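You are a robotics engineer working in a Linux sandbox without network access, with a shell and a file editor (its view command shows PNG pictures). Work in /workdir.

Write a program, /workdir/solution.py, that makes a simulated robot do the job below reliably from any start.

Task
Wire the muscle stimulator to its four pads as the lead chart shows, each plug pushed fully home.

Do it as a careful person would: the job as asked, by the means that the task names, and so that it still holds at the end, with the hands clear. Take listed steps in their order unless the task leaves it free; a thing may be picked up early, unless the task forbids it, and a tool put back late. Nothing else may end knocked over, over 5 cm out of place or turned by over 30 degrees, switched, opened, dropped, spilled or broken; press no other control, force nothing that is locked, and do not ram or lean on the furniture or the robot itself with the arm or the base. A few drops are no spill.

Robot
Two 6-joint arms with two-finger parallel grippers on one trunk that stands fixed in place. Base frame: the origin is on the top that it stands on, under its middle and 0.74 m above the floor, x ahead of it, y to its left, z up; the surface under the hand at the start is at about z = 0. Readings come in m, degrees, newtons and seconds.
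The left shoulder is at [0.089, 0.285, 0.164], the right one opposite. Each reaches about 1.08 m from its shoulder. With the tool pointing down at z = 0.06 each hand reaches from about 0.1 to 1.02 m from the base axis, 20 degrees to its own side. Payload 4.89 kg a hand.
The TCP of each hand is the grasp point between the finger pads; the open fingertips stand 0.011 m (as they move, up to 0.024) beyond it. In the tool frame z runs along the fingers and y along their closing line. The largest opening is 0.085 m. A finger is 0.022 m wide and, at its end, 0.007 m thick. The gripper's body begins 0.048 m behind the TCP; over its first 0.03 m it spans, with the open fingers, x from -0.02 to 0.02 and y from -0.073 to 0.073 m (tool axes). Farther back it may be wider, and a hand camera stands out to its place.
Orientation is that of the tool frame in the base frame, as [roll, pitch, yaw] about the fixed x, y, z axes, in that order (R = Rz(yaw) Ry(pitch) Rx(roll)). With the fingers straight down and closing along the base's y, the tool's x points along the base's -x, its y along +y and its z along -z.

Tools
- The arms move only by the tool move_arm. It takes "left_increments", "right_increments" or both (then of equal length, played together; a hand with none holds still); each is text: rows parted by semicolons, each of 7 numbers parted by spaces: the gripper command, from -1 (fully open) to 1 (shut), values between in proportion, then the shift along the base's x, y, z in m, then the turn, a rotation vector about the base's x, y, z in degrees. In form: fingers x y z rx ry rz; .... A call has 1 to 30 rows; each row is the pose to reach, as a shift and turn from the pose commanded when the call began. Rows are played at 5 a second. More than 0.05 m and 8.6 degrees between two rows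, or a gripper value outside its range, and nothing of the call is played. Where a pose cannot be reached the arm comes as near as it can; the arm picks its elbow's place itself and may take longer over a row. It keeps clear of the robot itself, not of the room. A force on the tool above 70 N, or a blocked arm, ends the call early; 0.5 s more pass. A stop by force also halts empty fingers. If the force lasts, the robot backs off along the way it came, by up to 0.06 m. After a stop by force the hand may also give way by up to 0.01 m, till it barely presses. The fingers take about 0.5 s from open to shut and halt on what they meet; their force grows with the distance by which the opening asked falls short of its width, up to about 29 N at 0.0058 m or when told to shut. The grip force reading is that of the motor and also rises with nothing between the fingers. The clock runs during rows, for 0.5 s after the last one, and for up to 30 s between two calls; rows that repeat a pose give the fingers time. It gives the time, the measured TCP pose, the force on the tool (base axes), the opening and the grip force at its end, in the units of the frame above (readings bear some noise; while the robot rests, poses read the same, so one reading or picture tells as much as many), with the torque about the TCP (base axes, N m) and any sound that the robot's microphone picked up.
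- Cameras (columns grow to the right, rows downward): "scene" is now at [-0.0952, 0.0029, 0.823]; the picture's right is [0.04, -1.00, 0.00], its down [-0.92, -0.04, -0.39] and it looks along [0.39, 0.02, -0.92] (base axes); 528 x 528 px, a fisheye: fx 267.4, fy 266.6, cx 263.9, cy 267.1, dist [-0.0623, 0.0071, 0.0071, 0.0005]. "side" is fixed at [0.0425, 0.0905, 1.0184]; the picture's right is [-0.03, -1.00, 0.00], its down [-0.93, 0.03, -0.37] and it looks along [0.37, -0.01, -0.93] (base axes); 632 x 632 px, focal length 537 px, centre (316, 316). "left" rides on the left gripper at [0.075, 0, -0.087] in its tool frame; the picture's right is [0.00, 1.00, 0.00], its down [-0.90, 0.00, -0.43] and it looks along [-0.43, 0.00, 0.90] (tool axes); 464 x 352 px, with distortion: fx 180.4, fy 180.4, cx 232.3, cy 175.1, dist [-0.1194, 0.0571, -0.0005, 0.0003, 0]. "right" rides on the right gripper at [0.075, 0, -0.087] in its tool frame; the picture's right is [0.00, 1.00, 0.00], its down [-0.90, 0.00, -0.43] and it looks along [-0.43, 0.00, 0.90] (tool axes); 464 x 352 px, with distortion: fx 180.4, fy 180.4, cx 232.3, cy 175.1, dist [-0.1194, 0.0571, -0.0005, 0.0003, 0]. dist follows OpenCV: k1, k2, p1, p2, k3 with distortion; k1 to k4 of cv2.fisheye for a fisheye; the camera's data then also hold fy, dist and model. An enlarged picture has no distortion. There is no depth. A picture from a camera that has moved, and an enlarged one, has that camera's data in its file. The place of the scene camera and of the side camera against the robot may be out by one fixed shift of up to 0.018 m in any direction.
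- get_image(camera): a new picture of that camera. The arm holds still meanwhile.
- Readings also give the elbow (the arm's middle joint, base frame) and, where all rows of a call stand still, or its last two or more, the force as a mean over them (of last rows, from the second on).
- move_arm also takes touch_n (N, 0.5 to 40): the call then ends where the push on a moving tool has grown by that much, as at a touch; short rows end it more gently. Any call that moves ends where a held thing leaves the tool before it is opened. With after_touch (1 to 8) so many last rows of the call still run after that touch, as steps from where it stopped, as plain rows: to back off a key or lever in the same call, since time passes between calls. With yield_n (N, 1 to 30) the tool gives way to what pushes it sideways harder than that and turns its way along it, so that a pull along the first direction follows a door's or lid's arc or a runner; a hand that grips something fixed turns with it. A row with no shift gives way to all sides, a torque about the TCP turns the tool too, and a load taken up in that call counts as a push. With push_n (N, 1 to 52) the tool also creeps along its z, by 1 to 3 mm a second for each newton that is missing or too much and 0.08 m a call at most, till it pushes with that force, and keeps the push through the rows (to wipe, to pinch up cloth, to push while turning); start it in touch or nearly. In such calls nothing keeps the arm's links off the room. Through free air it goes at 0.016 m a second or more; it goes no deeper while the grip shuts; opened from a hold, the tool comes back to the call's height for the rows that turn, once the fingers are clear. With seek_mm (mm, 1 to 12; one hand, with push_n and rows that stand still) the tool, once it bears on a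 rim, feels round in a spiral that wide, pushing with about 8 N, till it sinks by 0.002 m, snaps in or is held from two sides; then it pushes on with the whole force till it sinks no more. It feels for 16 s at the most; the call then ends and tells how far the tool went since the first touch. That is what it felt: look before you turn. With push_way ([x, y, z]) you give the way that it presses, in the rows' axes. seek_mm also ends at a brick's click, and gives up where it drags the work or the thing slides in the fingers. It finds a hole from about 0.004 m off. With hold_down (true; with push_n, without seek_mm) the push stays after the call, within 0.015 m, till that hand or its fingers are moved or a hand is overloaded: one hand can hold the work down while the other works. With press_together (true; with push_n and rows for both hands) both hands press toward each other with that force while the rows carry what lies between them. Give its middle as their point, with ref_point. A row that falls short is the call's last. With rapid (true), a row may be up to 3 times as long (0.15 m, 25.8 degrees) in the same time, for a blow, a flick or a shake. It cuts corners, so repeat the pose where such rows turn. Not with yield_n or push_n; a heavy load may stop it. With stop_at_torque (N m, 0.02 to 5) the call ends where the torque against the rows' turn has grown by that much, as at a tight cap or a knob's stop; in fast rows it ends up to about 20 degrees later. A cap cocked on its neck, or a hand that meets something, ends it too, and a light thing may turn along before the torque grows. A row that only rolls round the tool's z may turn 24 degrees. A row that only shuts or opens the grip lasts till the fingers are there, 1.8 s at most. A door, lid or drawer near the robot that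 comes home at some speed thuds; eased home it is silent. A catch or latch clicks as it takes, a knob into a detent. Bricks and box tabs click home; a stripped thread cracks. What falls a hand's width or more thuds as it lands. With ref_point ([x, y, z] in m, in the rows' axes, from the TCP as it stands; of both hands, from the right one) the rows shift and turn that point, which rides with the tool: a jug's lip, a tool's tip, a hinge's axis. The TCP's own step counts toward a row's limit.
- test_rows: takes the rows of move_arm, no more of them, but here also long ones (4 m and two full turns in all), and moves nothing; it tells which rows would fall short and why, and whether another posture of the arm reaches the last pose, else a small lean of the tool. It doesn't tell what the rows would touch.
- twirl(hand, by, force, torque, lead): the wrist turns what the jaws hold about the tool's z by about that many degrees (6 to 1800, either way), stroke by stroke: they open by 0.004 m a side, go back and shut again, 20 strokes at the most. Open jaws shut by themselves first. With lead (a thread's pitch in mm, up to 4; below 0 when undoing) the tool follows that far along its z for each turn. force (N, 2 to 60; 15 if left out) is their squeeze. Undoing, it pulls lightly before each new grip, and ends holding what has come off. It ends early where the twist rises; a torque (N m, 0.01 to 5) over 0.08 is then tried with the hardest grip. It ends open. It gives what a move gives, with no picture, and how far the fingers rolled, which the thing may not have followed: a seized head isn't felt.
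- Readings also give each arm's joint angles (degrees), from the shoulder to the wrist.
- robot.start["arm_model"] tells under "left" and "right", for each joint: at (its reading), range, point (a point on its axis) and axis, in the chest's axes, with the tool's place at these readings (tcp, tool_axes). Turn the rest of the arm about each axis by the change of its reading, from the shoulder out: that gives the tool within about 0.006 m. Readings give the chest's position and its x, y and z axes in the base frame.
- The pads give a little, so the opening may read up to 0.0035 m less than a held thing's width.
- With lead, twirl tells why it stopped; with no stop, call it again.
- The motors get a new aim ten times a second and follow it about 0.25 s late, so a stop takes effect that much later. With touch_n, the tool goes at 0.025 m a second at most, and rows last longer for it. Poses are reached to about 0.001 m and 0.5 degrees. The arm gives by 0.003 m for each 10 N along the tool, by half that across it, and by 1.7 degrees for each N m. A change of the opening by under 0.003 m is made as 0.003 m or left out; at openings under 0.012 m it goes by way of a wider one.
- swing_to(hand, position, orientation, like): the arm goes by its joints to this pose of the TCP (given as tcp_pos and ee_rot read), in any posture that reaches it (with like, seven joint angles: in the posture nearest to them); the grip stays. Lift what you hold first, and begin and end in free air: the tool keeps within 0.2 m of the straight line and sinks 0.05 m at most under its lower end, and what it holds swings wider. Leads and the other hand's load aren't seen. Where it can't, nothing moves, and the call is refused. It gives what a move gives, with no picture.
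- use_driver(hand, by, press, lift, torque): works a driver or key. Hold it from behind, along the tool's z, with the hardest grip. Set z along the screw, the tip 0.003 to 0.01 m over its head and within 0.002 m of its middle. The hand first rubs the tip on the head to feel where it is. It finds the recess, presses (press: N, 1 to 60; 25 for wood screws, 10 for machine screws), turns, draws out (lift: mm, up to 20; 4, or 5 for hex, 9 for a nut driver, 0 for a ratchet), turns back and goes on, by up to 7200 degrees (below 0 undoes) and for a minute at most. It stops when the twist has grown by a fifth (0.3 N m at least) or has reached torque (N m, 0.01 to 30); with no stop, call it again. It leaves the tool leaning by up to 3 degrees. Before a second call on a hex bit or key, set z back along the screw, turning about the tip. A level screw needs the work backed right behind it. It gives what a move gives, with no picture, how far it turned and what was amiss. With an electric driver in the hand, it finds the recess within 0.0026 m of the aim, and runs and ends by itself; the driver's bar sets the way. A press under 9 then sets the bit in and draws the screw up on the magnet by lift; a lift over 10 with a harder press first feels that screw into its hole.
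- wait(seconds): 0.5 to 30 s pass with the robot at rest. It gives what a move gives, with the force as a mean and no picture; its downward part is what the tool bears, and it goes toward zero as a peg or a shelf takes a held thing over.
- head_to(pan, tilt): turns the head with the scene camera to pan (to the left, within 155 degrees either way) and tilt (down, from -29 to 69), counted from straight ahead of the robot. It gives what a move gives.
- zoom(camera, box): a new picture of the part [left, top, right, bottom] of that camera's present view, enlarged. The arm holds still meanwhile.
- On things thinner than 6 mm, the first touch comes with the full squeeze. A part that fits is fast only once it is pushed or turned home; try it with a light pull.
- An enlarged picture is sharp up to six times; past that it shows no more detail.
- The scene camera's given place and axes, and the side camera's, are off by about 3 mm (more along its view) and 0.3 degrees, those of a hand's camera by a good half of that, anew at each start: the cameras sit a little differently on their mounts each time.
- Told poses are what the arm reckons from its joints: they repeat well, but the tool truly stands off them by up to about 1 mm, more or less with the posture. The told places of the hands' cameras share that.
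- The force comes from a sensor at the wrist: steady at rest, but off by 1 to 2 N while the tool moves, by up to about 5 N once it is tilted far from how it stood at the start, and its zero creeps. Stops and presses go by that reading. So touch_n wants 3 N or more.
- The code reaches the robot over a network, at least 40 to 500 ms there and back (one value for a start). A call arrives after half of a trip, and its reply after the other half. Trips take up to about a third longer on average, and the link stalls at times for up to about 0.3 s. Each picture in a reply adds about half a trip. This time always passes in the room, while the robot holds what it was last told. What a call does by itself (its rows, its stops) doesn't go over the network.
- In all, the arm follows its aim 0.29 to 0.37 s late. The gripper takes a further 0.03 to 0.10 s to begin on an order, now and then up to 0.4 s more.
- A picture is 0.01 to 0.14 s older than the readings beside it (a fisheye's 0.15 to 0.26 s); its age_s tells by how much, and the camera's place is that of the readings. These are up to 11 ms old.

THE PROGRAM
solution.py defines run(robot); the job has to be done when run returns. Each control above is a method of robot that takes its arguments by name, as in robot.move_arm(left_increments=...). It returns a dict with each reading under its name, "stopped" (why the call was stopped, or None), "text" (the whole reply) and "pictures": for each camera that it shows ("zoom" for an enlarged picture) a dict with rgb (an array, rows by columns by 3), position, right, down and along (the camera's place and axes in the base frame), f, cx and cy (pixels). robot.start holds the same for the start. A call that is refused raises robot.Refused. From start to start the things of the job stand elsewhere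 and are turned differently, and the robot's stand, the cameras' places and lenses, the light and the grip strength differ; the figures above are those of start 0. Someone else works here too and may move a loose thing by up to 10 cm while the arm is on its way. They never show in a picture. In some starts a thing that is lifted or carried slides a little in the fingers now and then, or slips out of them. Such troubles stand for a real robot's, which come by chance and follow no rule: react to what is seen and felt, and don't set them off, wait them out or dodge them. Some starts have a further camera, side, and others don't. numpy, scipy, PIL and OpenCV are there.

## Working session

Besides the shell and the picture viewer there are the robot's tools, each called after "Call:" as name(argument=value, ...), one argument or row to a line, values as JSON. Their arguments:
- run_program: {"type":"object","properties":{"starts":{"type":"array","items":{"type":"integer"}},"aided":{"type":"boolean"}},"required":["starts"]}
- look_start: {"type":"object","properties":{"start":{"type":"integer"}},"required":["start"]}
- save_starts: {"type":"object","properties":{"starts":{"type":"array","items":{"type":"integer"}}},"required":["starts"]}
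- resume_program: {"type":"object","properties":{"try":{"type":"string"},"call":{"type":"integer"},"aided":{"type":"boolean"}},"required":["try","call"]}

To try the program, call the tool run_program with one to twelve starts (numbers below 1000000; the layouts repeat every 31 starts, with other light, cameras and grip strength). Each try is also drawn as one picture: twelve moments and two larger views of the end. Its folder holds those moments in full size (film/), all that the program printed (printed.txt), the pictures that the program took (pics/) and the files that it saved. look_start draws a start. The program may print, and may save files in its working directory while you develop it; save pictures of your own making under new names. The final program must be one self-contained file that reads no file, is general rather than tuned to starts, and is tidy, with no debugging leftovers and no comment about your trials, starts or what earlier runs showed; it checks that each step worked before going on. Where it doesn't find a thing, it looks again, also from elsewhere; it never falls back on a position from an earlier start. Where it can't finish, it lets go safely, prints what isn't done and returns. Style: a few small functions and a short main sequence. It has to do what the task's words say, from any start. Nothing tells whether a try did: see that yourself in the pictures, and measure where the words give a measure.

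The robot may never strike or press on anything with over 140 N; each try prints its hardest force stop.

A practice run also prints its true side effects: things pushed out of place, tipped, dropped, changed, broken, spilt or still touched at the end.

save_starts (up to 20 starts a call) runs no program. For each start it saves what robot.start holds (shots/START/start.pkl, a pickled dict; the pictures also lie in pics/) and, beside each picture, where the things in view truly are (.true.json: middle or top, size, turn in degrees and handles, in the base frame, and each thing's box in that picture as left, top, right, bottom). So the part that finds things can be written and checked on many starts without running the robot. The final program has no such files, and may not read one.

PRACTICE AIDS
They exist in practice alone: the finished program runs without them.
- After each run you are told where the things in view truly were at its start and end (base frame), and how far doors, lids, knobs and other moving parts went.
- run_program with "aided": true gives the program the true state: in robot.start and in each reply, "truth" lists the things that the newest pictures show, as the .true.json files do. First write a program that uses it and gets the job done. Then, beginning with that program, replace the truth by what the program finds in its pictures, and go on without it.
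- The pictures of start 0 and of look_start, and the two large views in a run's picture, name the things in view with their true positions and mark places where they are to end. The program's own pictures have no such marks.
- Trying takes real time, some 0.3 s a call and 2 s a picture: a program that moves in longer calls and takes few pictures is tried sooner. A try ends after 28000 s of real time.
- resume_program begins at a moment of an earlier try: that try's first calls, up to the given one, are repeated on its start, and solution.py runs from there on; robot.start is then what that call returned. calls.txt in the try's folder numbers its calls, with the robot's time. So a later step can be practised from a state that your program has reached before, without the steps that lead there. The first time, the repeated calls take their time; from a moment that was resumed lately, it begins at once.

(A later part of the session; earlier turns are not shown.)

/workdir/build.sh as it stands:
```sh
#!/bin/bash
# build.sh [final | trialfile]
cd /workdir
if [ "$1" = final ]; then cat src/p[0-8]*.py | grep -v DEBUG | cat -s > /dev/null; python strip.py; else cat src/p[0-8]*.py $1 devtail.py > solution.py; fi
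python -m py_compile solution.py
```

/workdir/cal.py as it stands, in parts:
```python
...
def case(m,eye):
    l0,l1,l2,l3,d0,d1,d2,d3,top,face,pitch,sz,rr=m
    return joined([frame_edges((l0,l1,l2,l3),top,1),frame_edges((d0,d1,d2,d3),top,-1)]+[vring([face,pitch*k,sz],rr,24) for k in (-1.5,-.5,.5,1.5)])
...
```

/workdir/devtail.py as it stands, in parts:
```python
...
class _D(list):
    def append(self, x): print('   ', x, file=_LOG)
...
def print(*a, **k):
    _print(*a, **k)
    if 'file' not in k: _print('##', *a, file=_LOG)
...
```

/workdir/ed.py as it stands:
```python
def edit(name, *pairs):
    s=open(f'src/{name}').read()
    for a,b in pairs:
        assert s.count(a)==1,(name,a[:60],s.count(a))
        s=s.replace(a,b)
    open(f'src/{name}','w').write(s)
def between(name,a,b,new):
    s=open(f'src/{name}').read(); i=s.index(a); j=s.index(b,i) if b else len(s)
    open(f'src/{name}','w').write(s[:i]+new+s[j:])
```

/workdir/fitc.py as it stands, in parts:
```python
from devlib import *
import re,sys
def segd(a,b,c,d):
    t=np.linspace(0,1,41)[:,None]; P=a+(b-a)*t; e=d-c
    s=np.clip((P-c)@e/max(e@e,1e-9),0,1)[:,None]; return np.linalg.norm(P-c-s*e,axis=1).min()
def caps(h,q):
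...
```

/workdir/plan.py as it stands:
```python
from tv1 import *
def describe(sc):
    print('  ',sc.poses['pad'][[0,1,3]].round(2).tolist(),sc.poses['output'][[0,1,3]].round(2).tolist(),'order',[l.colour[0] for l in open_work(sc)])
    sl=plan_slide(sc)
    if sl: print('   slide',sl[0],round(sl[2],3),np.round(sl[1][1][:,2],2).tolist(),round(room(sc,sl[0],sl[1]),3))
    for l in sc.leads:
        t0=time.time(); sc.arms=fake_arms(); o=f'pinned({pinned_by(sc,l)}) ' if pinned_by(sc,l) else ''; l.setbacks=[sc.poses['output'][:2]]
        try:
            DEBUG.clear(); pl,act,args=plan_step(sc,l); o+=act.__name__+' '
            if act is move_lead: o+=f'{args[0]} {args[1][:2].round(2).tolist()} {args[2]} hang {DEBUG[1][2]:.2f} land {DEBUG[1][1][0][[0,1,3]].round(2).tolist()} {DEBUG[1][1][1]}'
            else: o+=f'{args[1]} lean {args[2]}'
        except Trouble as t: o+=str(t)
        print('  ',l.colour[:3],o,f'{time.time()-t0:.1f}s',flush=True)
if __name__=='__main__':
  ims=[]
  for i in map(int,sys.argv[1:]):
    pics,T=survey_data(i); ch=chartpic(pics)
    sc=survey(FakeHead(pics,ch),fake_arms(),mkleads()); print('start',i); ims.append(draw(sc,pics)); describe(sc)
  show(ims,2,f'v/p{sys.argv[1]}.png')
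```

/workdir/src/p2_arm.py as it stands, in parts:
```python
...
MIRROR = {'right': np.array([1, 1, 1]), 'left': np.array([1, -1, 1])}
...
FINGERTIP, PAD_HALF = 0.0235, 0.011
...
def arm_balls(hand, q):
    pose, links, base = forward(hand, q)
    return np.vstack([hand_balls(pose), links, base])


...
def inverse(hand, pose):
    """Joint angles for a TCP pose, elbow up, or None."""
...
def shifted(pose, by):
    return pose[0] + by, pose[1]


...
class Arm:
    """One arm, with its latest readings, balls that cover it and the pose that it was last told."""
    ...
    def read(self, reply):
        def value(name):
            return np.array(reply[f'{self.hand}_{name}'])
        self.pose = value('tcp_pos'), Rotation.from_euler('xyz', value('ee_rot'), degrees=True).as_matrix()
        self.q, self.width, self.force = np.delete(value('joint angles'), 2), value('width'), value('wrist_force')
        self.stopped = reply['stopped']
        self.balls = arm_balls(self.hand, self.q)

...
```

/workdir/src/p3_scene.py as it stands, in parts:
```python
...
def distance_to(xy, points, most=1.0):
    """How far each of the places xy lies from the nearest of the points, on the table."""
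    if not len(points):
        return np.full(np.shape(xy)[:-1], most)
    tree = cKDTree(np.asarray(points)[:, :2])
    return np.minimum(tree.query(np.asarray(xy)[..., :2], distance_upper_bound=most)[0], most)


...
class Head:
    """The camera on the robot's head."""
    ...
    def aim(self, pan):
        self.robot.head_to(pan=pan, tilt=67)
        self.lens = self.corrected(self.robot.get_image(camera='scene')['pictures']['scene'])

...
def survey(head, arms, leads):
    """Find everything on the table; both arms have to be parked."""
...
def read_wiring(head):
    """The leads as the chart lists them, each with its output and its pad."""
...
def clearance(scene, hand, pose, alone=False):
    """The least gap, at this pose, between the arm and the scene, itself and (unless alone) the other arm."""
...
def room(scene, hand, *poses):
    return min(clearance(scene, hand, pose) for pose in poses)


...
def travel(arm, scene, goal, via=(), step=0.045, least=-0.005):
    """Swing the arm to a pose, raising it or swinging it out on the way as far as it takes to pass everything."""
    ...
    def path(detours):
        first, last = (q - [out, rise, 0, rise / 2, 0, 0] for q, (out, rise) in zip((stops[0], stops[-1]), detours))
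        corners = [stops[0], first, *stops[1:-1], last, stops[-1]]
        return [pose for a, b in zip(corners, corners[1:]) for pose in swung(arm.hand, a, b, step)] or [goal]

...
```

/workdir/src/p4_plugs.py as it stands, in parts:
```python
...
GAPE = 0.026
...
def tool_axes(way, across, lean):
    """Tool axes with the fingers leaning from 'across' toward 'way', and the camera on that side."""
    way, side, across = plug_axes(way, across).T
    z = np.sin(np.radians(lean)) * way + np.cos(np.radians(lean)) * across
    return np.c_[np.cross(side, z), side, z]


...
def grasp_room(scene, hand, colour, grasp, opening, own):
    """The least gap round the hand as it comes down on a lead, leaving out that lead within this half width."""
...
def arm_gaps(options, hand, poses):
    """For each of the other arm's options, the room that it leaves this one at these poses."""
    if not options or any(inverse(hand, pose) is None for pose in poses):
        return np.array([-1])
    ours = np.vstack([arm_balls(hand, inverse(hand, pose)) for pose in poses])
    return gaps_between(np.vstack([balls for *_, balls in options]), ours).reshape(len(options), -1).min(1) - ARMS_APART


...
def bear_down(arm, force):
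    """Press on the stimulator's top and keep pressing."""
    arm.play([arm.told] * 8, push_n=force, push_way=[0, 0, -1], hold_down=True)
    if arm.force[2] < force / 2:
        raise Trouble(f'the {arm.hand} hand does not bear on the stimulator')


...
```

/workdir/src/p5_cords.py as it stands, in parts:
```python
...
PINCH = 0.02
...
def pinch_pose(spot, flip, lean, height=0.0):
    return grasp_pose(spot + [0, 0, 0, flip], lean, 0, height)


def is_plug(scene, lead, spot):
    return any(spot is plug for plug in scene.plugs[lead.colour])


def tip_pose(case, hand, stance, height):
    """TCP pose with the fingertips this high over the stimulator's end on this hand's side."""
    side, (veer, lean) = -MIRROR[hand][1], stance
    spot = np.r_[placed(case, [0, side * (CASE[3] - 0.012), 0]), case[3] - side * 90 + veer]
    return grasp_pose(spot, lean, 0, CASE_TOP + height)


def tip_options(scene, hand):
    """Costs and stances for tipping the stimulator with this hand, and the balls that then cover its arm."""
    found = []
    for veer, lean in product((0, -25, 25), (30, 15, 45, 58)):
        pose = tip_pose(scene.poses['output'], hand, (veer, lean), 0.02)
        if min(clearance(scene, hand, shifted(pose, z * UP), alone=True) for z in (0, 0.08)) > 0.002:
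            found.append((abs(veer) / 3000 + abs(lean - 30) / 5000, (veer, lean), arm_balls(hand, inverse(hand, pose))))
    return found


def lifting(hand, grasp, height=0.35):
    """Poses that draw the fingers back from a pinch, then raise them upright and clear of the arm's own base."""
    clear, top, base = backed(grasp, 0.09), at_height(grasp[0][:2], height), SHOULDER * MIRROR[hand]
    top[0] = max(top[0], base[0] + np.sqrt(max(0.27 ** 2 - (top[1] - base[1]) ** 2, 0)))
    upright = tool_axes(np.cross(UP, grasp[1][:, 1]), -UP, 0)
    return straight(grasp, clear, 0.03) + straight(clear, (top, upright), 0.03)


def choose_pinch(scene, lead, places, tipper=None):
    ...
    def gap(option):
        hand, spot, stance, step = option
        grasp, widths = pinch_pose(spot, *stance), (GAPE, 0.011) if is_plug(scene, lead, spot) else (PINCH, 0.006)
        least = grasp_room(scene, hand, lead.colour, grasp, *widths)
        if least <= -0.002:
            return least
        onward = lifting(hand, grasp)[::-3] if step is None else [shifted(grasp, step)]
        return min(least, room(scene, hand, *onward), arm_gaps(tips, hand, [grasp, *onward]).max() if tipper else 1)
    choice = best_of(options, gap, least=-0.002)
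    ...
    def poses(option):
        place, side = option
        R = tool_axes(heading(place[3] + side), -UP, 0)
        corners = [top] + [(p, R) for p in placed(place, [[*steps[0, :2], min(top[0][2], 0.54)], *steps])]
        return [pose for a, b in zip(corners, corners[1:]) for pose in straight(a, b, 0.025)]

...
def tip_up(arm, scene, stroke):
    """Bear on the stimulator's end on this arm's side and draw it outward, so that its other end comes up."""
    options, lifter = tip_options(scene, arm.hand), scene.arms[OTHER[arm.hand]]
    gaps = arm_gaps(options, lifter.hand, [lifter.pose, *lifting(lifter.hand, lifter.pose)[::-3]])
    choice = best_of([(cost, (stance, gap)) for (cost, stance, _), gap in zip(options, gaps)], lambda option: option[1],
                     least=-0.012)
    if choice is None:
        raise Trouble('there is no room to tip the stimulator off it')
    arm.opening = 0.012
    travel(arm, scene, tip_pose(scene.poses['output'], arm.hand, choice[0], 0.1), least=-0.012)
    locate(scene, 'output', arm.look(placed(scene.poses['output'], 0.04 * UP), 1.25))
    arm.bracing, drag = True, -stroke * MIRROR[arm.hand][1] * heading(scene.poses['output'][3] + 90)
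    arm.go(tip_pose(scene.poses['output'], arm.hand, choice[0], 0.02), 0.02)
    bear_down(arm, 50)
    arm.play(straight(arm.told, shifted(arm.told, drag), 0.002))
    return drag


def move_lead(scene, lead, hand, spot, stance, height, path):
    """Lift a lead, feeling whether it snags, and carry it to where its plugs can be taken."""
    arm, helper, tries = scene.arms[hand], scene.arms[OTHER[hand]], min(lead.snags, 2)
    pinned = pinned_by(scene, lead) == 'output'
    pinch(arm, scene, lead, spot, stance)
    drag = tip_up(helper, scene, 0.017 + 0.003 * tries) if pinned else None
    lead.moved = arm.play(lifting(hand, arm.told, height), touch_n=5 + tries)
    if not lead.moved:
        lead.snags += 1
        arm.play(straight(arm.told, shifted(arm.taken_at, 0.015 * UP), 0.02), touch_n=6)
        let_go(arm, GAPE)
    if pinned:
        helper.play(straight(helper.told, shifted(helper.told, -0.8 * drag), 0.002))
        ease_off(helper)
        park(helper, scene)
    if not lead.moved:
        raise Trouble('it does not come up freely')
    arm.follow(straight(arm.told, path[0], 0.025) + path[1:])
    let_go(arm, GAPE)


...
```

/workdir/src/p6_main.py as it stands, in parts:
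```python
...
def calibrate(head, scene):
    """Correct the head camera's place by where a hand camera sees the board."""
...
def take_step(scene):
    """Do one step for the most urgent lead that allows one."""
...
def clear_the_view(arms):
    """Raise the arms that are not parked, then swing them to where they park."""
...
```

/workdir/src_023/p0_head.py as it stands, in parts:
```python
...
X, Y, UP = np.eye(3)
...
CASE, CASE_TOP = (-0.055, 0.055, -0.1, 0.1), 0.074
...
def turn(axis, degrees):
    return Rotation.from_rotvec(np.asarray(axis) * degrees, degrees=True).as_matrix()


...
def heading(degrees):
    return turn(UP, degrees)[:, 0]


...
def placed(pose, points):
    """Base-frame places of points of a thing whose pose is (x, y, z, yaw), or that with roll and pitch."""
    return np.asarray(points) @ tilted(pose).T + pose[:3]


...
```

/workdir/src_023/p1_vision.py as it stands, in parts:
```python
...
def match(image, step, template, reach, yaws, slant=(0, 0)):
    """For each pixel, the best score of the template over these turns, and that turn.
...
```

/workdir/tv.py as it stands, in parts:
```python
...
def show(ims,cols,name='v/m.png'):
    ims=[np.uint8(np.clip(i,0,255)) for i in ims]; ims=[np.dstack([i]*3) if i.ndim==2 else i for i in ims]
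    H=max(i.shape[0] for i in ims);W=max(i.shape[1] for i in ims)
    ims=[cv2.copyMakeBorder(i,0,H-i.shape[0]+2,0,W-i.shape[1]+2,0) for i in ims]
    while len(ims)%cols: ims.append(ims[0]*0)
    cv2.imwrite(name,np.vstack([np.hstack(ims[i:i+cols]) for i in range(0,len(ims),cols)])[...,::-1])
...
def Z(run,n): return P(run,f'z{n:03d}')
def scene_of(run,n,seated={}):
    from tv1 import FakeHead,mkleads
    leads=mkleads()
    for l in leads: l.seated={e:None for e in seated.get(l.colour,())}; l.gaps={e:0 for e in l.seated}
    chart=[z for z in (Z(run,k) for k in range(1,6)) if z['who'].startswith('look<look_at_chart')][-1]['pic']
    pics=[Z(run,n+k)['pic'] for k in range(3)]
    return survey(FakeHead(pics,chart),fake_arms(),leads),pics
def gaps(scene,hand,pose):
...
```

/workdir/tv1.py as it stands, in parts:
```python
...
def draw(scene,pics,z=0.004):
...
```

```bash
cd /workdir && python - <<'E'
from ed import *
between('p5_cords.py','def tip_pose','def lifting','''def tip_pose(case, hand, stance, height):
    """TCP pose with one tip of the shut fingers this high over the stimulator's end on this hand's side."""
    side, (twist, lean, roll) = -MIRROR[hand][1], stance
    inward = heading(case[3] - side * 90)
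    R = turn(inward, roll) @ turn(np.cross(inward, UP), lean) @ tool_axes(heading(case[3] + twist), -UP, 0)
    tip = R @ [-PAD_HALF * np.sign(R[2, 0].round(2)), -0.007 * np.sign(R[2, 1]), FINGERTIP]
    return placed(case, [0, side * (CASE[3] - 0.01), CASE_TOP + height]) - tip, R


def tip_options(scene, hand):
    """Costs and stances for tipping the stimulator with this hand, and the balls that then cover its arm."""
    found = []
    for stance in product((0, 180), (20, 35, 50), (0, -25, 25)):
        pose = tip_pose(scene.poses['output'], hand, stance, 0.02)
        if min(clearance(scene, hand, shifted(pose, z * UP), alone=True) for z in (0, 0.08)) > 0.002:
            found.append(((stance[1] + abs(stance[2])) / 5000, stance, arm_balls(hand, inverse(hand, pose))))
    return found


''')
edit('p5_cords.py',("    arm.opening = 0.012\n    travel(arm, scene, tip_pose","    arm.opening = 0\n    travel(arm, scene, tip_pose"),
("bear_down(arm, 50)","bear_down(arm, 52)"),("0.017 + 0.003 * tries","0.02 + 0.003 * tries"),("-0.8 * drag","-0.75 * drag"))
E
grep -E "z0.*survey|##" runs/024_start14/log.txt | cut -c1-150; cat > /tmp/e.py <<'E'
import sys; sys.path.insert(0,'/workdir')
from plan import *
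sc,pics=scene_of('024_start14',14); show([draw(sc,pics)[:, :450]],1); describe(sc)
l=sc.leads[3]
print(sc.plugs['green'], [s.round(3).tolist() for s in sc.cords['green']])
print([(s,round(c,4)) for c,s,_ in tip_options(sc,'right')])
E
python /tmp/e.py
```

```text
12 z006 look<look_over<survey scene real 18
13 z007 look<look_over<survey scene real 19
14 z008 look<look_over<survey scene real 20
## [('red', 'C', 2), ('blue', 'B', 1), ('yellow', 'D', 3), ('green', 'A', 0)] {'pad': array([0.284, 0.2  , 0.   , 3.   ]), 'output': array([0.346, 0.4
21 z011 look<look_over<survey scene real 38
22 z012 look<look_over<survey scene real 39
23 z013 look<look_over<survey scene real 39
## [('red', 'C', 2), ('blue', 'B', 1), ('yellow', 'D', 3), ('green', 'A', 0)] {'pad': array([0.272, 0.198, 0.   , 3.   ]), 'output': array([0.332, 0.4
33 z014 look<look_over<survey scene real 70
34 z015 look<look_over<survey scene real 71
35 z016 look<look_over<survey scene real 72
## [('red', 'C', 2), ('blue', 'B', 1), ('yellow', 'D', 3), ('green', 'A', 0)] {'pad': array([0.272, 0.198, 0.   , 3.   ]), 'output': array([0.348, 0.4
## green lead: there is no room to take it
49 z018 look<look_over<survey scene real 159
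50 z019 look<look_over<survey scene real 160
51 z020 look<look_over<survey scene real 161
## [('red', 'C', 2), ('blue', 'B', 1), ('yellow', 'D', 3), ('green', 'A', 0)] {'pad': array([0.272, 0.198, 0.   , 3.   ]), 'output': array([0.348, 0.4
   [0.28, 0.2, 3.0] [0.36, 0.45, 3.0] order ['g', 'r', 'y', 'b']
   red pinned(pad) move_lead right [0.16, 0.15] (0, 0) hang 0.04 land [0.12, 0.14, -75.0] 0 1.3s
   blu plug_in right lean 48 0.6s
   yel pinned(output) move_lead left [0.21, 0.67] (0, 0) hang 0.05 land [0.16, -0.04, -105.0] 180 4.7s
   gre pinned(output) move_lead left [0.21, 0.51] (20, 35) hang 0.07 land [0.14, -0.04, 15.0] 180 2.1s
[array([  0.2,   0.6,   0. , 140. ])] [[0.198, 0.525, 0.0, 140.0], [0.21, 0.514, 0.0, 140.0], [0.222, 0.504, 0.0, 140.0], [0.236, 0.493, 0.0, 140.0], [0.248, 0.543, 0.0, 140.0], [0.25, 0.483, 0.0, 150.0], [0.262, 0.531, 0.0, 140.0], [0.264, 0.474, 0.0, 140.0], [0.276, 0.463, 0.0, 130.0], [0.276, 0.522, 0.0, 140.0], [0.288, 0.451, 0.0, 140.0], [0.288, 0.513, 0.0, 140.0], [0.302, 0.441, 0.0, 140.0], [0.3, 0.502, 0.0, 140.0]]
[((0, 20, -25), 0.009), ((0, 35, -25), 0.012), ((180, 20, 0), 0.004), ((180, 20, -25), 0.009), ((180, 35, 0), 0.007), ((180, 35, -25), 0.012), ((180, 50, 0), 0.01), ((180, 50, -25), 0.015)]
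```

View /workdir/v/m.png

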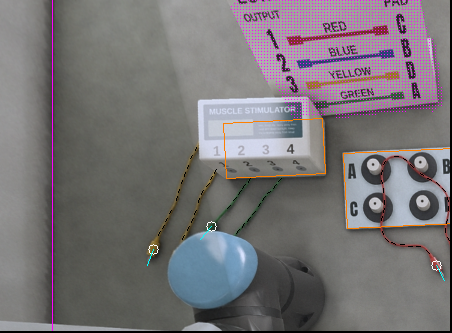

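```bash
cd /workdir && python - <<'E'
s=open('tv.py').read()
s=s.replace("""    pics=[Z(run,n+k)['pic'] for k in range(3)]
""","""    import re
    m=re.search(r"'shift', array\\(\\[(.*?)\\]",open(f'runs/{run}/log.txt').read()); sh=np.array(eval('['+m.group(1)+']')) if m else 0
    pics=[dict(p,position=p['position']+sh) for p in (Z(run,n+k)['pic'] for k in range(3))]; chart=dict(chart,position=chart['position']+sh)
""")
open('tv.py','w').write(s)
E
cat >> /tmp/e.py <<'E'
tips=tip_options(sc,'right')
for spot in sc.cords['green']+sc.plugs['green']:
    res=[]
    for flip,tw,lean in product((0,180),(0,-20,20),(0,-20,20,-35,35)):
        g=pinch_pose(spot,flip+tw,lean); w=(GAPE,0.011) if is_plug(sc,l,spot) else (PINCH,0.006)
        on=lifting('left',g)[::-3]
        r=(grasp_room(sc,'left','green',g,*w),room(sc,'left',*on),arm_gaps(tips,'left',[g,*on]).max())
        res.append((round(min(r),4),(flip+tw,lean),np.round(np.array(r)*1e3).tolist(),gaps(sc,'left',g)))
    print(spot[:2].round(3).tolist(),round(float(distance_to(spot,sc.plugs['green'])),3),max(res,key=lambda r:r[0]))
E
python /tmp/e.py
```

```text
   [0.27, 0.2, 3.0] [0.35, 0.44, 3.0] order ['g', 'r', 'y', 'b']
   red pinned(pad) move_lead right [0.16, 0.18] (0, 0) hang 0.07 land [0.12, 0.06, 90.0] 0 1.7s
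   blu plug_in right lean 48 0.6s
   yel pinned(output) move_lead left [0.19, 0.67] (0, -20) hang 0.05 land [0.16, -0.04, -90.0] 180 10.2s
   gre pinned(output) move_lead left [0.24, 0.47] (20, 20) hang 0.11 land [0.14, -0.04, 15.0] 180 2.3s
[array([  0.2,   0.6,   0. , 140. ])] [[0.194, 0.511, 0.0, 140.0], [0.206, 0.501, 0.0, 140.0], [0.218, 0.49, 0.0, 140.0], [0.23, 0.481, 0.0, 140.0], [0.24, 0.531, 0.0, 140.0], [0.243, 0.472, 0.0, 150.0], [0.254, 0.52, 0.0, 150.0], [0.262, 0.457, 0.0, 130.0], [0.267, 0.511, 0.0, 140.0], [0.274, 0.445, 0.0, 140.0], [0.28, 0.501, 0.0, 140.0], [0.222, 0.547, 0.0, 140.0], [0.287, 0.436, 0.0, 140.0], [0.182, 0.522, 0.0, 140.0], [0.292, 0.49, 0.0, 140.0]]
[((0, 20, -25), 0.009), ((0, 35, -25), 0.012), ((180, 20, 0), 0.004), ((180, 20, -25), 0.009), ((180, 35, 0), 0.007), ((180, 35, -25), 0.012), ((180, 50, 0), 0.01), ((180, 50, -25), 0.015)]
[0.194, 0.511] 0.057 (np.float64(0.0053), (20, 35), [5.0, 33.0, 9.0], ([-38, -11, 156, 125, 119, -53], [311, 32, 60, 11, 144, 169, 20, 113, 111, 394, 213]))
[0.206, 0.501] 0.068 (np.float64(0.0033), (20, 35), [3.0, 27.0, 4.0], ([-35, -9, 154, 123, 118, -49], [311, 32, 45, 3, 134, 171, 31, 116, 111, 398, 218]))
[0.218, 0.49] 0.08 (np.float64(-0.0032), (20, 35), [-3.0, 16.0, 6.0], ([-31, -7, 153, 121, 117, -46], [311, 32, 30, -3, 125, 166, 38, 116, 111, 403, 222]))
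[0.23, 0.481] 0.093 (np.float64(-0.0006), (20, 20), [-1.0, 26.0, 19.0], ([-41, -22, 159, 127, 107, -59], [329, 33, 85, 10, 129, 167, -1, 99, 135, 341, 144]))
[0.24, 0.531] 0.056 (np.float64(0.0048), (20, 20), [5.0, 19.0, 18.0], ([-48, -15, 157, 134, 108, -67], [288, 33, 103, 10, 167, 166, 17, 119, 133, 382, 205]))
[0.243, 0.472] 0.106 (np.float64(0.0045), (20, 20), [4.0, 9.0, 12.0], ([-39, -18, 156, 125, 105, -47], [318, 33, 73, 5, 122, 162, 20, 97, 133, 358, 166]))
[0.254, 0.52] 0.073 (np.float64(-0.001), (20, 20), [1.0, -1.0, 20.0], ([-45, -12, 154, 130, 106, -54], [291, 33, 94, 1, 162, 167, 38, 127, 135, 394, 217]))
[0.262, 0.457] 0.128 (np.float64(-0.0149), (-20, -35), [-15.0, -7.0, 3.0], ([-84, -25, 159, 102, 75, -158], [238, 32, 135, -15, 129, 180, -6, 58, 149, 377, 177]))
[0.267, 0.511] 0.089 (np.float64(-0.0092), (-20, -35), [-9.0, 21.0, 2.0], ([-90, -18, 156, 107, 73, -154], [195, 32, 159, -9, 181, 194, 19, 81, 151, 423, 229]))
[0.274, 0.445] 0.145 (np.float64(-0.0151), (0, 20), [-15.0, -14.0, -2.0], ([-23, -13, 155, 133, 108, -62], [341, 33, 49, -15, 100, 138, 27, 126, 134, 374, 178]))
[0.28, 0.501] 0.107 (np.float64(-0.0128), (-20, -35), [-13.0, 14.0, 3.0], ([-86, -18, 157, 109, 71, -151], [205, 32, 142, -13, 169, 189, 16, 82, 152, 422, 226]))
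[0.222, 0.547] 0.032 (np.float64(0.0027), (-20, -35), [10.0, 18.0, 3.0], ([-100, -15, 154, 106, 79, -164], [159, 32, 166, 41, 196, 213, 30, 84, 149, 447, 258]))
[0.287, 0.436] 0.159 (np.float64(-0.0159), (0, 20), [-16.0, -14.0, -15.0], ([-20, -11, 153, 132, 107, -59], [342, 33, 38, -16, 92, 128, 41, 138, 134, 383, 188]))
[0.182, 0.522] 0.049 (np.float64(0.0016), (20, 35), [2.0, 29.0, 18.0], ([-42, -12, 158, 128, 121, -57], [305, 32, 76, 20, 154, 168, 7, 106, 112, 390, 211]))
[0.292, 0.49] 0.123 (np.float64(-0.0148), (-20, 20), [-15.0, 12.0, 5.0], ([-29, -10, 157, 147, 110, -89], [321, 33, 53, -15, 144, 175, 14, 126, 128, 388, 201]))
[0.198, 0.568] 0.0 (np.float64(0.0065), (20, 35), [7.0, 34.0, 14.0], ([-47, -5, 155, 134, 122, -63], [258, 32, 95, 7, 168, 168, 33, 133, 114, 442, 274]))
```

```bash
cd /workdir && python - <<'E'
from ed import *
edit('p5_cords.py',("arm_gaps(tips, hand, [grasp, *onward]).max() if tipper else 1)","0.008 + arm_gaps(tips, hand, [grasp, *onward]).max() if tipper else 1)"))
E
cat > tb.py <<'E'
import re,sys,collections
for run in sys.argv[1:]:
    T=collections.Counter(); N=collections.Counter(); t=0; marks=[]
    for l in open(f'runs/{run}/log.txt'):
        m=re.match(r'(\d+) t(\d+) (\S+)',l)
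        if m:
            k='<'.join(m.group(3).split('<')[:2]); T[k]+=int(m.group(2))-t; N[k]+=1; t=int(m.group(2))
        m=re.search(r'look_over<survey scene real (\d+)',l)
        if m and (not marks or marks[-1][0]!=t): marks.append((t,int(m.group(1))))
    print(run,[(k,v,N[k]) for k,v in T.most_common(24)]); print(marks)
E
python tb.py 021_start0 021_start11; nproc; uptime
```

```text
021_start0 [('travel<park', 177, 46), ('travel<carry', 125, 26), ('travel<pick_plug', 100, 12), ('move_lead<take_step', 61, 16), ('travel<brace', 55, 14), ('find_hole<plug_in', 45, 26), ('come_down<pick_plug', 38, 18), ('travel<move_lead', 38, 6), ('grip<let_go', 33, 18), ('plug_in<take_step', 25, 9), ('brace<plug_in', 24, 10), ('grip<take', 23, 12), ('push_home<plug_in', 23, 16), ('push_again<take_step', 22, 10), ('take_aim<plug_in', 20, 9), ('pick_plug<plug_in', 16, 9), ('push_home<push_again', 15, 10), ('clear_the_view<run', 14, 4), ('take_aim<push_again', 13, 5), ('come_down<move_lead', 13, 6), ('let_go<plug_in', 12, 8), ('unbrace<withdraw', 11, 7), ('let_go<push_again', 10, 5), ('brace<push_again', 9, 4)]
[(14, 38), (71, 188), (108, 259), (181, 452), (226, 551), (308, 787), (362, 887), (410, 1063), (456, 1266), (487, 1405), (571, 1813), (622, 2068), (670, 2253), (720, 2488), (792, 2877), (859, 3247), (914, 3586), (948, 3761)]
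021_start11 [('travel<move_lead', 24, 4), ('move_lead<take_step', 22, 7), ('clear_the_view<run', 13, 4), ('travel<park', 13, 4), ('come_down<move_lead', 8, 4), ('withdraw<take_step', 4, 2), ('grip<take', 2, 2), ('grip<let_go', 2, 2), ('travel<withdraw', 1, 1), ('let_go<withdraw', 1, 1), ('let_go<move_lead', 1, 1)]
[(13, 33), (48, 112), (91, 243)]
2
 16:15:59 up  5:10,  0 users,  load average: 0.23, 0.12, 0.17
```

```bash
cd /workdir && cat > t7.py <<'E'


def trial(robot):
    arms, head, leads = {hand: Arm(robot, hand) for hand in MIRROR}, Head(robot), []
    head.aim(0)
    for _ in range(7):
        clear_the_view(arms)
        leads = leads or read_wiring(head)
        scene = survey(head, arms, leads)
        print([(l.colour, l.letter, l.pad, l.gaps) for l in leads], scene.poses)
        if any(len(l.seated) == 2 for l in leads) or sum(len(l.setbacks) for l in leads) > 2:
            return
        take_step(scene) if head.calibrated else calibrate(head, scene)
E
./build.sh t7.py
```

```text
(no output)
```

Call:
run_program(
  starts=[14,10,6,19],
  aided=true,
)

```text
start 14: the program ran to its end; ended at 404 s after 172 calls; force stops 0; side effects: none; picture: runs/027_start14/film.png
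truly, at the start (base frame, m): red lead middle [0.239, 0.173, 0.013]; red plug middle [0.121, 0.124, 0.006], turned -58.0 degrees; red plug middle [0.146, 0.085, 0.006], turned -58.0 degrees; blue lead middle [0.401, -0.006, 0.002]; blue plug middle [0.253, -0.025, 0.006], turned -74.0 degrees; blue plug middle [0.266, -0.069, 0.006], turned -74.0 degrees; yellow lead middle [0.278, 0.602, 0.002]; yellow plug middle [0.151, 0.68, 0.006], turned -113.0 degrees; yellow plug middle [0.133, 0.637, 0.006], turned -113.0 degrees; green lead middle [0.289, 0.464, 0.002]; green plug middle [0.185, 0.571, 0.006], turned -127.0 degrees; green plug middle [0.158, 0.535, 0.006], turned -127.0 degrees; lead chart middle [0.487, 0.278, 0.089], turned -83.0 degrees; clear tube middle [0.345, -0.175, 0.064], turned 180.0 degrees; pad board middle [0.272, 0.195, 0.014], turned -87.0 degrees; muscle stimulator middle [0.332, 0.441, 0.038], turned -88.0 degrees
truly, at the end (base frame, m): red lead middle [0.239, 0.173, 0.013]; red plug middle [0.121, 0.124, 0.006], turned -58.0 degrees; red plug middle [0.145, 0.085, 0.006], turned -58.0 degrees; blue lead middle [0.401, -0.006, 0.002]; blue plug middle [0.253, -0.024, 0.006], turned -73.0 degrees; blue plug middle [0.266, -0.069, 0.006], turned -74.0 degrees; yellow lead middle [0.278, 0.602, 0.002]; yellow plug middle [0.151, 0.68, 0.006], turned -113.0 degrees; yellow plug middle [0.133, 0.637, 0.006], turned -113.0 degrees; green lead middle [0.247, 0.298, 0.04]; green plug middle [0.283, 0.372, 0.036], turned -88.0 degrees; green plug middle [0.307, 0.242, 0.04], turned -4.0 degrees; muscle stimulator middle [0.348, 0.44, 0.037], turned -89.0 degrees; pad board middle [0.272, 0.195, 0.014], turned -87.0 degrees; lead chart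 middle [0.487, 0.278, 0.089], turned -83.0 degrees
[('red', 'C', 2, {}), ('blue', 'B', 1, {}), ('yellow', 'D', 3, {}), ('green', 'A', 0, {})] {'pad': array([0.284, 0.2  , 0.   , 3.   ]), 'output': array([0.348, 0.452, 0.   , 3.   ])}
[('red', 'C', 2, {}), ('blue', 'B', 1, {}), ('yellow', 'D', 3, {}), ('green', 'A', 0, {})] {'pad': array([0.272, 0.198, 0.   , 3.   ]), 'output': array([0.332, 0.442, 0.   , 3.   ])}
[('red', 'C', 2, {}), ('blue', 'B', 1, {}), ('yellow', 'D', 3, {}), ('green', 'A', 0, {})] {'pad': array([0.272, 0.198, 0.   , 3.   ]), 'output': array([0.348, 0.444, 0.   , 0.   ])}
green lead: the muscle stimulator is not where it was
[('red', 'C', 2, {}), ('blue', 'B', 1, {}), ('yellow', 'D', 3, {}), ('green', 'A', 0, {})] {'pad': array([0.272, 0.198, 0.   , 3.   ]), 'output': array([0.348, 0.444, 0.   , 0.   ])}
green lead: the right arm did not get there: None
[('red', 'C', 2, {}), ('blue', 'B', 1, {}), ('yellow', 'D', 3, {}), ('green', 'A', 0, {})] {'pad': array([0.272, 0.198, 0.   , 3.   ]), 'output': array([0.348, 0.442, 0.   , 0.   ])}
[('red', 'C', 2, {}), ('blue', 'B', 1, {}), ('yellow', 'D', 3, {}), ('green', 'A', 0, {})] {'pad': array([0.272, 0.198, 0.   , 3.   ]), 'output': array([0.348, 0.442, 0.   , 0.   ])}
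[('red', 'C', 2, {}), ('blue', 'B', 1, {}), ('yellow', 'D', 3, {}), ('green', 'A', 0, {'pad': np.float64(-0.0002499999999999976)})] {'pad': array([0.272, 0.198, 0.   , 3.   ]), 'output': array([0.348, 0.442, 0.   , 0.   ])}

start 10: the program ran to its end; ended at 272 s after 128 calls; force stops 0; side effects: none; picture: runs/027_start10/film.png
truly, at the start (base frame, m): red lead middle [0.502, -0.214, 0.002]; red plug middle [0.353, -0.201, 0.006], turned -86.0 degrees; red plug middle [0.357, -0.247, 0.006], turned -86.0 degrees; blue lead middle [0.463, -0.289, 0.002]; blue plug middle [0.313, -0.283, 0.006], turned -84.0 degrees; blue plug middle [0.319, -0.328, 0.006], turned -84.0 degrees; yellow lead middle [0.398, 0.402, 0.002]; yellow plug middle [0.28, 0.493, 0.006], turned -119.0 degrees; yellow plug middle [0.257, 0.453, 0.006], turned -119.0 degrees; green lead middle [0.268, 0.283, 0.002]; green plug middle [0.12, 0.299, 0.006], turned -87.0 degrees; green plug middle [0.122, 0.252, 0.006], turned -87.0 degrees; lead chart middle [0.578, 0.022, 0.089], turned -72.0 degrees; muscle stimulator middle [0.371, 0.191, 0.038], turned -96.0 degrees; pad board middle [0.207, -0.01, 0.014], turned -91.0 degrees
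truly, at the end (base frame, m): red lead middle [0.502, -0.214, 0.002]; red plug middle [0.353, -0.201, 0.006], turned -86.0 degrees; red plug middle [0.357, -0.247, 0.006], turned -86.0 degrees; blue lead middle [0.463, -0.289, 0.002]; blue plug middle [0.314, -0.282, 0.006], turned -85.0 degrees; blue plug middle [0.319, -0.328, 0.006], turned -84.0 degrees; yellow lead middle [0.398, 0.402, 0.002]; yellow plug middle [0.28, 0.493, 0.006], turned -119.0 degrees; yellow plug middle [0.257, 0.453, 0.006], turned -119.0 degrees; green lead middle [0.294, 0.143, 0.062]; green plug middle [0.245, 0.034, 0.04], turned 0.0 degrees; green plug middle [0.295, 0.131, 0.036], turned -95.0 degrees
[('red', 'C', 2, {}), ('blue', 'B', 1, {}), ('yellow', 'D', 3, {}), ('green', 'A', 0, {})] {'pad': array([ 0.21 , -0.012,  0.   ,  0.   ]), 'output': array([ 0.378,  0.192,  0.   , -6.   ])}
[('red', 'C', 2, {}), ('blue', 'B', 1, {}), ('yellow', 'D', 3, {}), ('green', 'A', 0, {})] {'pad': array([ 0.21 , -0.004,  0.   ,  0.   ]), 'output': array([ 0.374,  0.196,  0.   , -6.   ])}
[('red', 'C', 2, {}), ('blue', 'B', 1, {}), ('yellow', 'D', 3, {}), ('green', 'A', 0, {})] {'pad': array([ 0.21 , -0.004,  0.   ,  0.   ]), 'output': array([ 0.372,  0.194,  0.   , -6.   ])}
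[('red', 'C', 2, {}), ('blue', 'B', 1, {}), ('yellow', 'D', 3, {}), ('green', 'A', 0, {'pad': np.float64(-0.0014999999999999987)})] {'pad': array([ 0.21 , -0.004,  0.   ,  0.   ]), 'output': array([ 0.372,  0.194,  0.   , -6.   ])}
[('red', 'C', 2, {}), ('blue', 'B', 1, {}), ('yellow', 'D', 3, {}), ('green', 'A', 0, {'pad': np.float64(-0.0012499999999999985), 'output': np.float64(0.0012500000000000037)})] {'pad': array([ 0.21 , -0.004,  0.   ,  0.   ]), 'output': array([ 0.372,  0.194,  0.   , -6.   ])}

start 6: the program ran to its end; ended at 338 s after 134 calls; force stops 0; side effects: none; picture: runs/027_start6/film.png
truly, at the start (base frame, m): red lead middle [0.207, 0.025, 0.002]; red plug middle [0.103, 0.129, 0.006], turned -122.0 degrees; red plug middle [0.072, 0.095, 0.006], turned -129.0 degrees; blue lead middle [0.305, -0.044, 0.003]; blue plug middle [0.16, 0.007, 0.006], turned -99.0 degrees; blue plug middle [0.159, -0.041, 0.006], turned -107.0 degrees; yellow lead middle [0.459, 0.841, 0.002]; yellow plug middle [0.309, 0.837, 0.006], turned -80.0 degrees; yellow plug middle [0.318, 0.792, 0.006], turned -80.0 degrees; green lead middle [0.326, 0.636, 0.002]; green plug middle [0.187, 0.659, 0.006], turned -106.0 degrees; green plug middle [0.175, 0.616, 0.006], turned -106.0 degrees; lead chart middle [0.491, 0.314, 0.089], turned -83.0 degrees; clear tube middle [0.295, -0.125, 0.064], turned 180.0 degrees; clear tube middle [0.295, -0.185, 0.064], turned 180.0 degrees; pad board middle [0.243, 0.255, 0.014], turned -87.0 degrees
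truly, at the end (base frame, m): red lead middle [0.207, 0.025, 0.002]; red plug middle [0.103, 0.129, 0.006], turned -122.0 degrees; red plug middle [0.072, 0.095, 0.006], turned -129.0 degrees; blue lead middle [0.305, -0.044, 0.003]; blue plug middle [0.16, 0.007, 0.006], turned -99.0 degrees; blue plug middle [0.159, -0.041, 0.006], turned -107.0 degrees; yellow lead middle [0.458, 0.838, 0.002]; yellow plug middle [0.311, 0.821, 0.006], turned -75.0 degrees; yellow plug middle [0.318, 0.792, 0.006], turned -80.0 degrees; green lead middle [0.235, 0.463, 0.038]; green plug middle [0.179, 0.623, 0.006], turned 49.0 degrees; green plug middle [0.278, 0.302, 0.04], turned -28.0 degrees
[('red', 'C', 2, {}), ('blue', 'B', 1, {}), ('yellow', 'D', 3, {}), ('green', 'A', 0, {})] {'pad': array([0.254, 0.256, 0.   , 3.   ]), 'output': array([ 0.304,  0.492,  0.   , -3.   ])}
[('red', 'C', 2, {}), ('blue', 'B', 1, {}), ('yellow', 'D', 3, {}), ('green', 'A', 0, {})] {'pad': array([0.244, 0.256, 0.   , 3.   ]), 'output': array([ 0.292,  0.49 ,  0.   , -3.   ])}
[('red', 'C', 2, {}), ('blue', 'B', 1, {}), ('yellow', 'D', 3, {}), ('green', 'A', 0, {})] {'pad': array([0.244, 0.256, 0.   , 3.   ]), 'output': array([ 0.324,  0.49 ,  0.   , -6.   ])}
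green lead: the right arm did not get there: None
[('red', 'C', 2, {}), ('blue', 'B', 1, {}), ('yellow', 'D', 3, {}), ('green', 'A', 0, {})] {'pad': array([0.244, 0.256, 0.   , 3.   ]), 'output': array([ 0.324,  0.49 ,  0.   , -6.   ])}
green lead: the right arm did not get there: None
[('red', 'C', 2, {}), ('blue', 'B', 1, {}), ('yellow', 'D', 3, {}), ('green', 'A', 0, {})] {'pad': array([0.244, 0.256, 0.   , 3.   ]), 'output': array([ 0.324,  0.488,  0.   , -6.   ])}
[('red', 'C', 2, {}), ('blue', 'B', 1, {}), ('yellow', 'D', 3, {}), ('green', 'A', 0, {'pad': np.float64(-0.0002499999999999976)})] {'pad': array([0.244, 0.256, 0.   , 3.   ]), 'output': array([ 0.324,  0.488,  0.   , -6.   ])}
green lead: it does not come up freely
[('red', 'C', 2, {}), ('blue', 'B', 1, {}), ('yellow', 'D', 3, {}), ('green', 'A', 0, {'pad': np.float64(-0.0004999999999999978)})] {'pad': array([0.244, 0.256, 0.   , 3.   ]), 'output': array([ 0.324,  0.488,  0.   , -6.   ])}

start 19: the program ran to its end; ended at 382 s after 165 calls; force stops 0; side effects: none; picture: runs/027_start19/film.png
truly, at the start (base frame, m): red lead middle [0.379, -0.03, 0.002]; red plug middle [0.232, -0.051, 0.006], turned -73.0 degrees; red plug middle [0.245, -0.095, 0.006], turned -73.0 degrees; blue lead middle [0.229, -0.163, 0.002]; blue plug middle [0.084, -0.127, 0.006], turned -95.0 degrees; blue plug middle [0.081, -0.173, 0.006], turned -95.0 degrees; yellow lead middle [0.464, 0.561, 0.002]; yellow plug middle [0.327, 0.62, 0.006], turned -104.0 degrees; yellow plug middle [0.315, 0.575, 0.006], turned -104.0 degrees; green lead middle [0.354, 0.493, 0.002]; green plug middle [0.225, 0.499, 0.006], turned -111.0 degrees; green plug middle [0.209, 0.457, 0.006], turned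 -111.0 degrees; lead chart middle [0.546, 0.176, 0.089], turned -101.0 degrees; pad board middle [0.23, 0.103, 0.014], turned -99.0 degrees; clear tube middle [0.295, -0.275, 0.064], turned 180.0 degrees; muscle stimulator middle [0.306, 0.354, 0.037], turned -90.0 degrees
truly, at the end (base frame, m): red lead middle [0.38, -0.032, 0.002]; red plug middle [0.233, -0.052, 0.006], turned -79.0 degrees; red plug middle [0.246, -0.095, 0.006], turned -75.0 degrees; blue lead middle [0.23, -0.163, 0.002]; blue plug middle [0.085, -0.127, 0.006], turned -96.0 degrees; yellow lead middle [0.464, 0.561, 0.002]; yellow plug middle [0.327, 0.62, 0.006], turned -104.0 degrees; yellow plug middle [0.315, 0.575, 0.006], turned -104.0 degrees; green lead middle [0.301, 0.032, 0.018]; green plug middle [0.145, -0.105, 0.006], turned 159.0 degrees; green plug middle [0.274, 0.142, 0.041], turned -152.0 degrees
[('red', 'C', 2, {}), ('blue', 'B', 1, {}), ('yellow', 'D', 3, {}), ('green', 'A', 0, {})] {'pad': array([ 0.236,  0.104,  0.   , -9.   ]), 'output': array([0.314, 0.358, 0.   , 0.   ])}
[('red', 'C', 2, {}), ('blue', 'B', 1, {}), ('yellow', 'D', 3, {}), ('green', 'A', 0, {})] {'pad': array([ 0.23 ,  0.102,  0.   , -9.   ]), 'output': array([0.306, 0.352, 0.   , 0.   ])}
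[('red', 'C', 2, {}), ('blue', 'B', 1, {}), ('yellow', 'D', 3, {}), ('green', 'A', 0, {})] {'pad': array([ 0.23 ,  0.102,  0.   , -9.   ]), 'output': array([0.336, 0.352, 0.   , 0.   ])}
green lead: it does not come up freely
[('red', 'C', 2, {}), ('blue', 'B', 1, {}), ('yellow', 'D', 3, {}), ('green', 'A', 0, {})] {'pad': array([ 0.23 ,  0.102,  0.   , -9.   ]), 'output': array([0.336, 0.352, 0.   , 0.   ])}
green lead: it does not come up freely
[('red', 'C', 2, {}), ('blue', 'B', 1, {}), ('yellow', 'D', 3, {}), ('green', 'A', 0, {})] {'pad': array([ 0.23 ,  0.102,  0.   , -9.   ]), 'output': array([0.336, 0.352, 0.   , 0.   ])}
[('red', 'C', 2, {}), ('blue', 'B', 1, {}), ('yellow', 'D', 3, {}), ('green', 'A', 0, {})] {'pad': array([ 0.23 ,  0.102,  0.   , -9.   ]), 'output': array([0.336, 0.35 , 0.   , 0.   ])}
[('red', 'C', 2, {}), ('blue', 'B', 1, {}), ('yellow', 'D', 3, {}), ('green', 'A', 0, {})] {'pad': array([ 0.23 ,  0.102,  0.   , -9.   ]), 'output': array([0.336, 0.35 , 0.   , 0.   ])}
```

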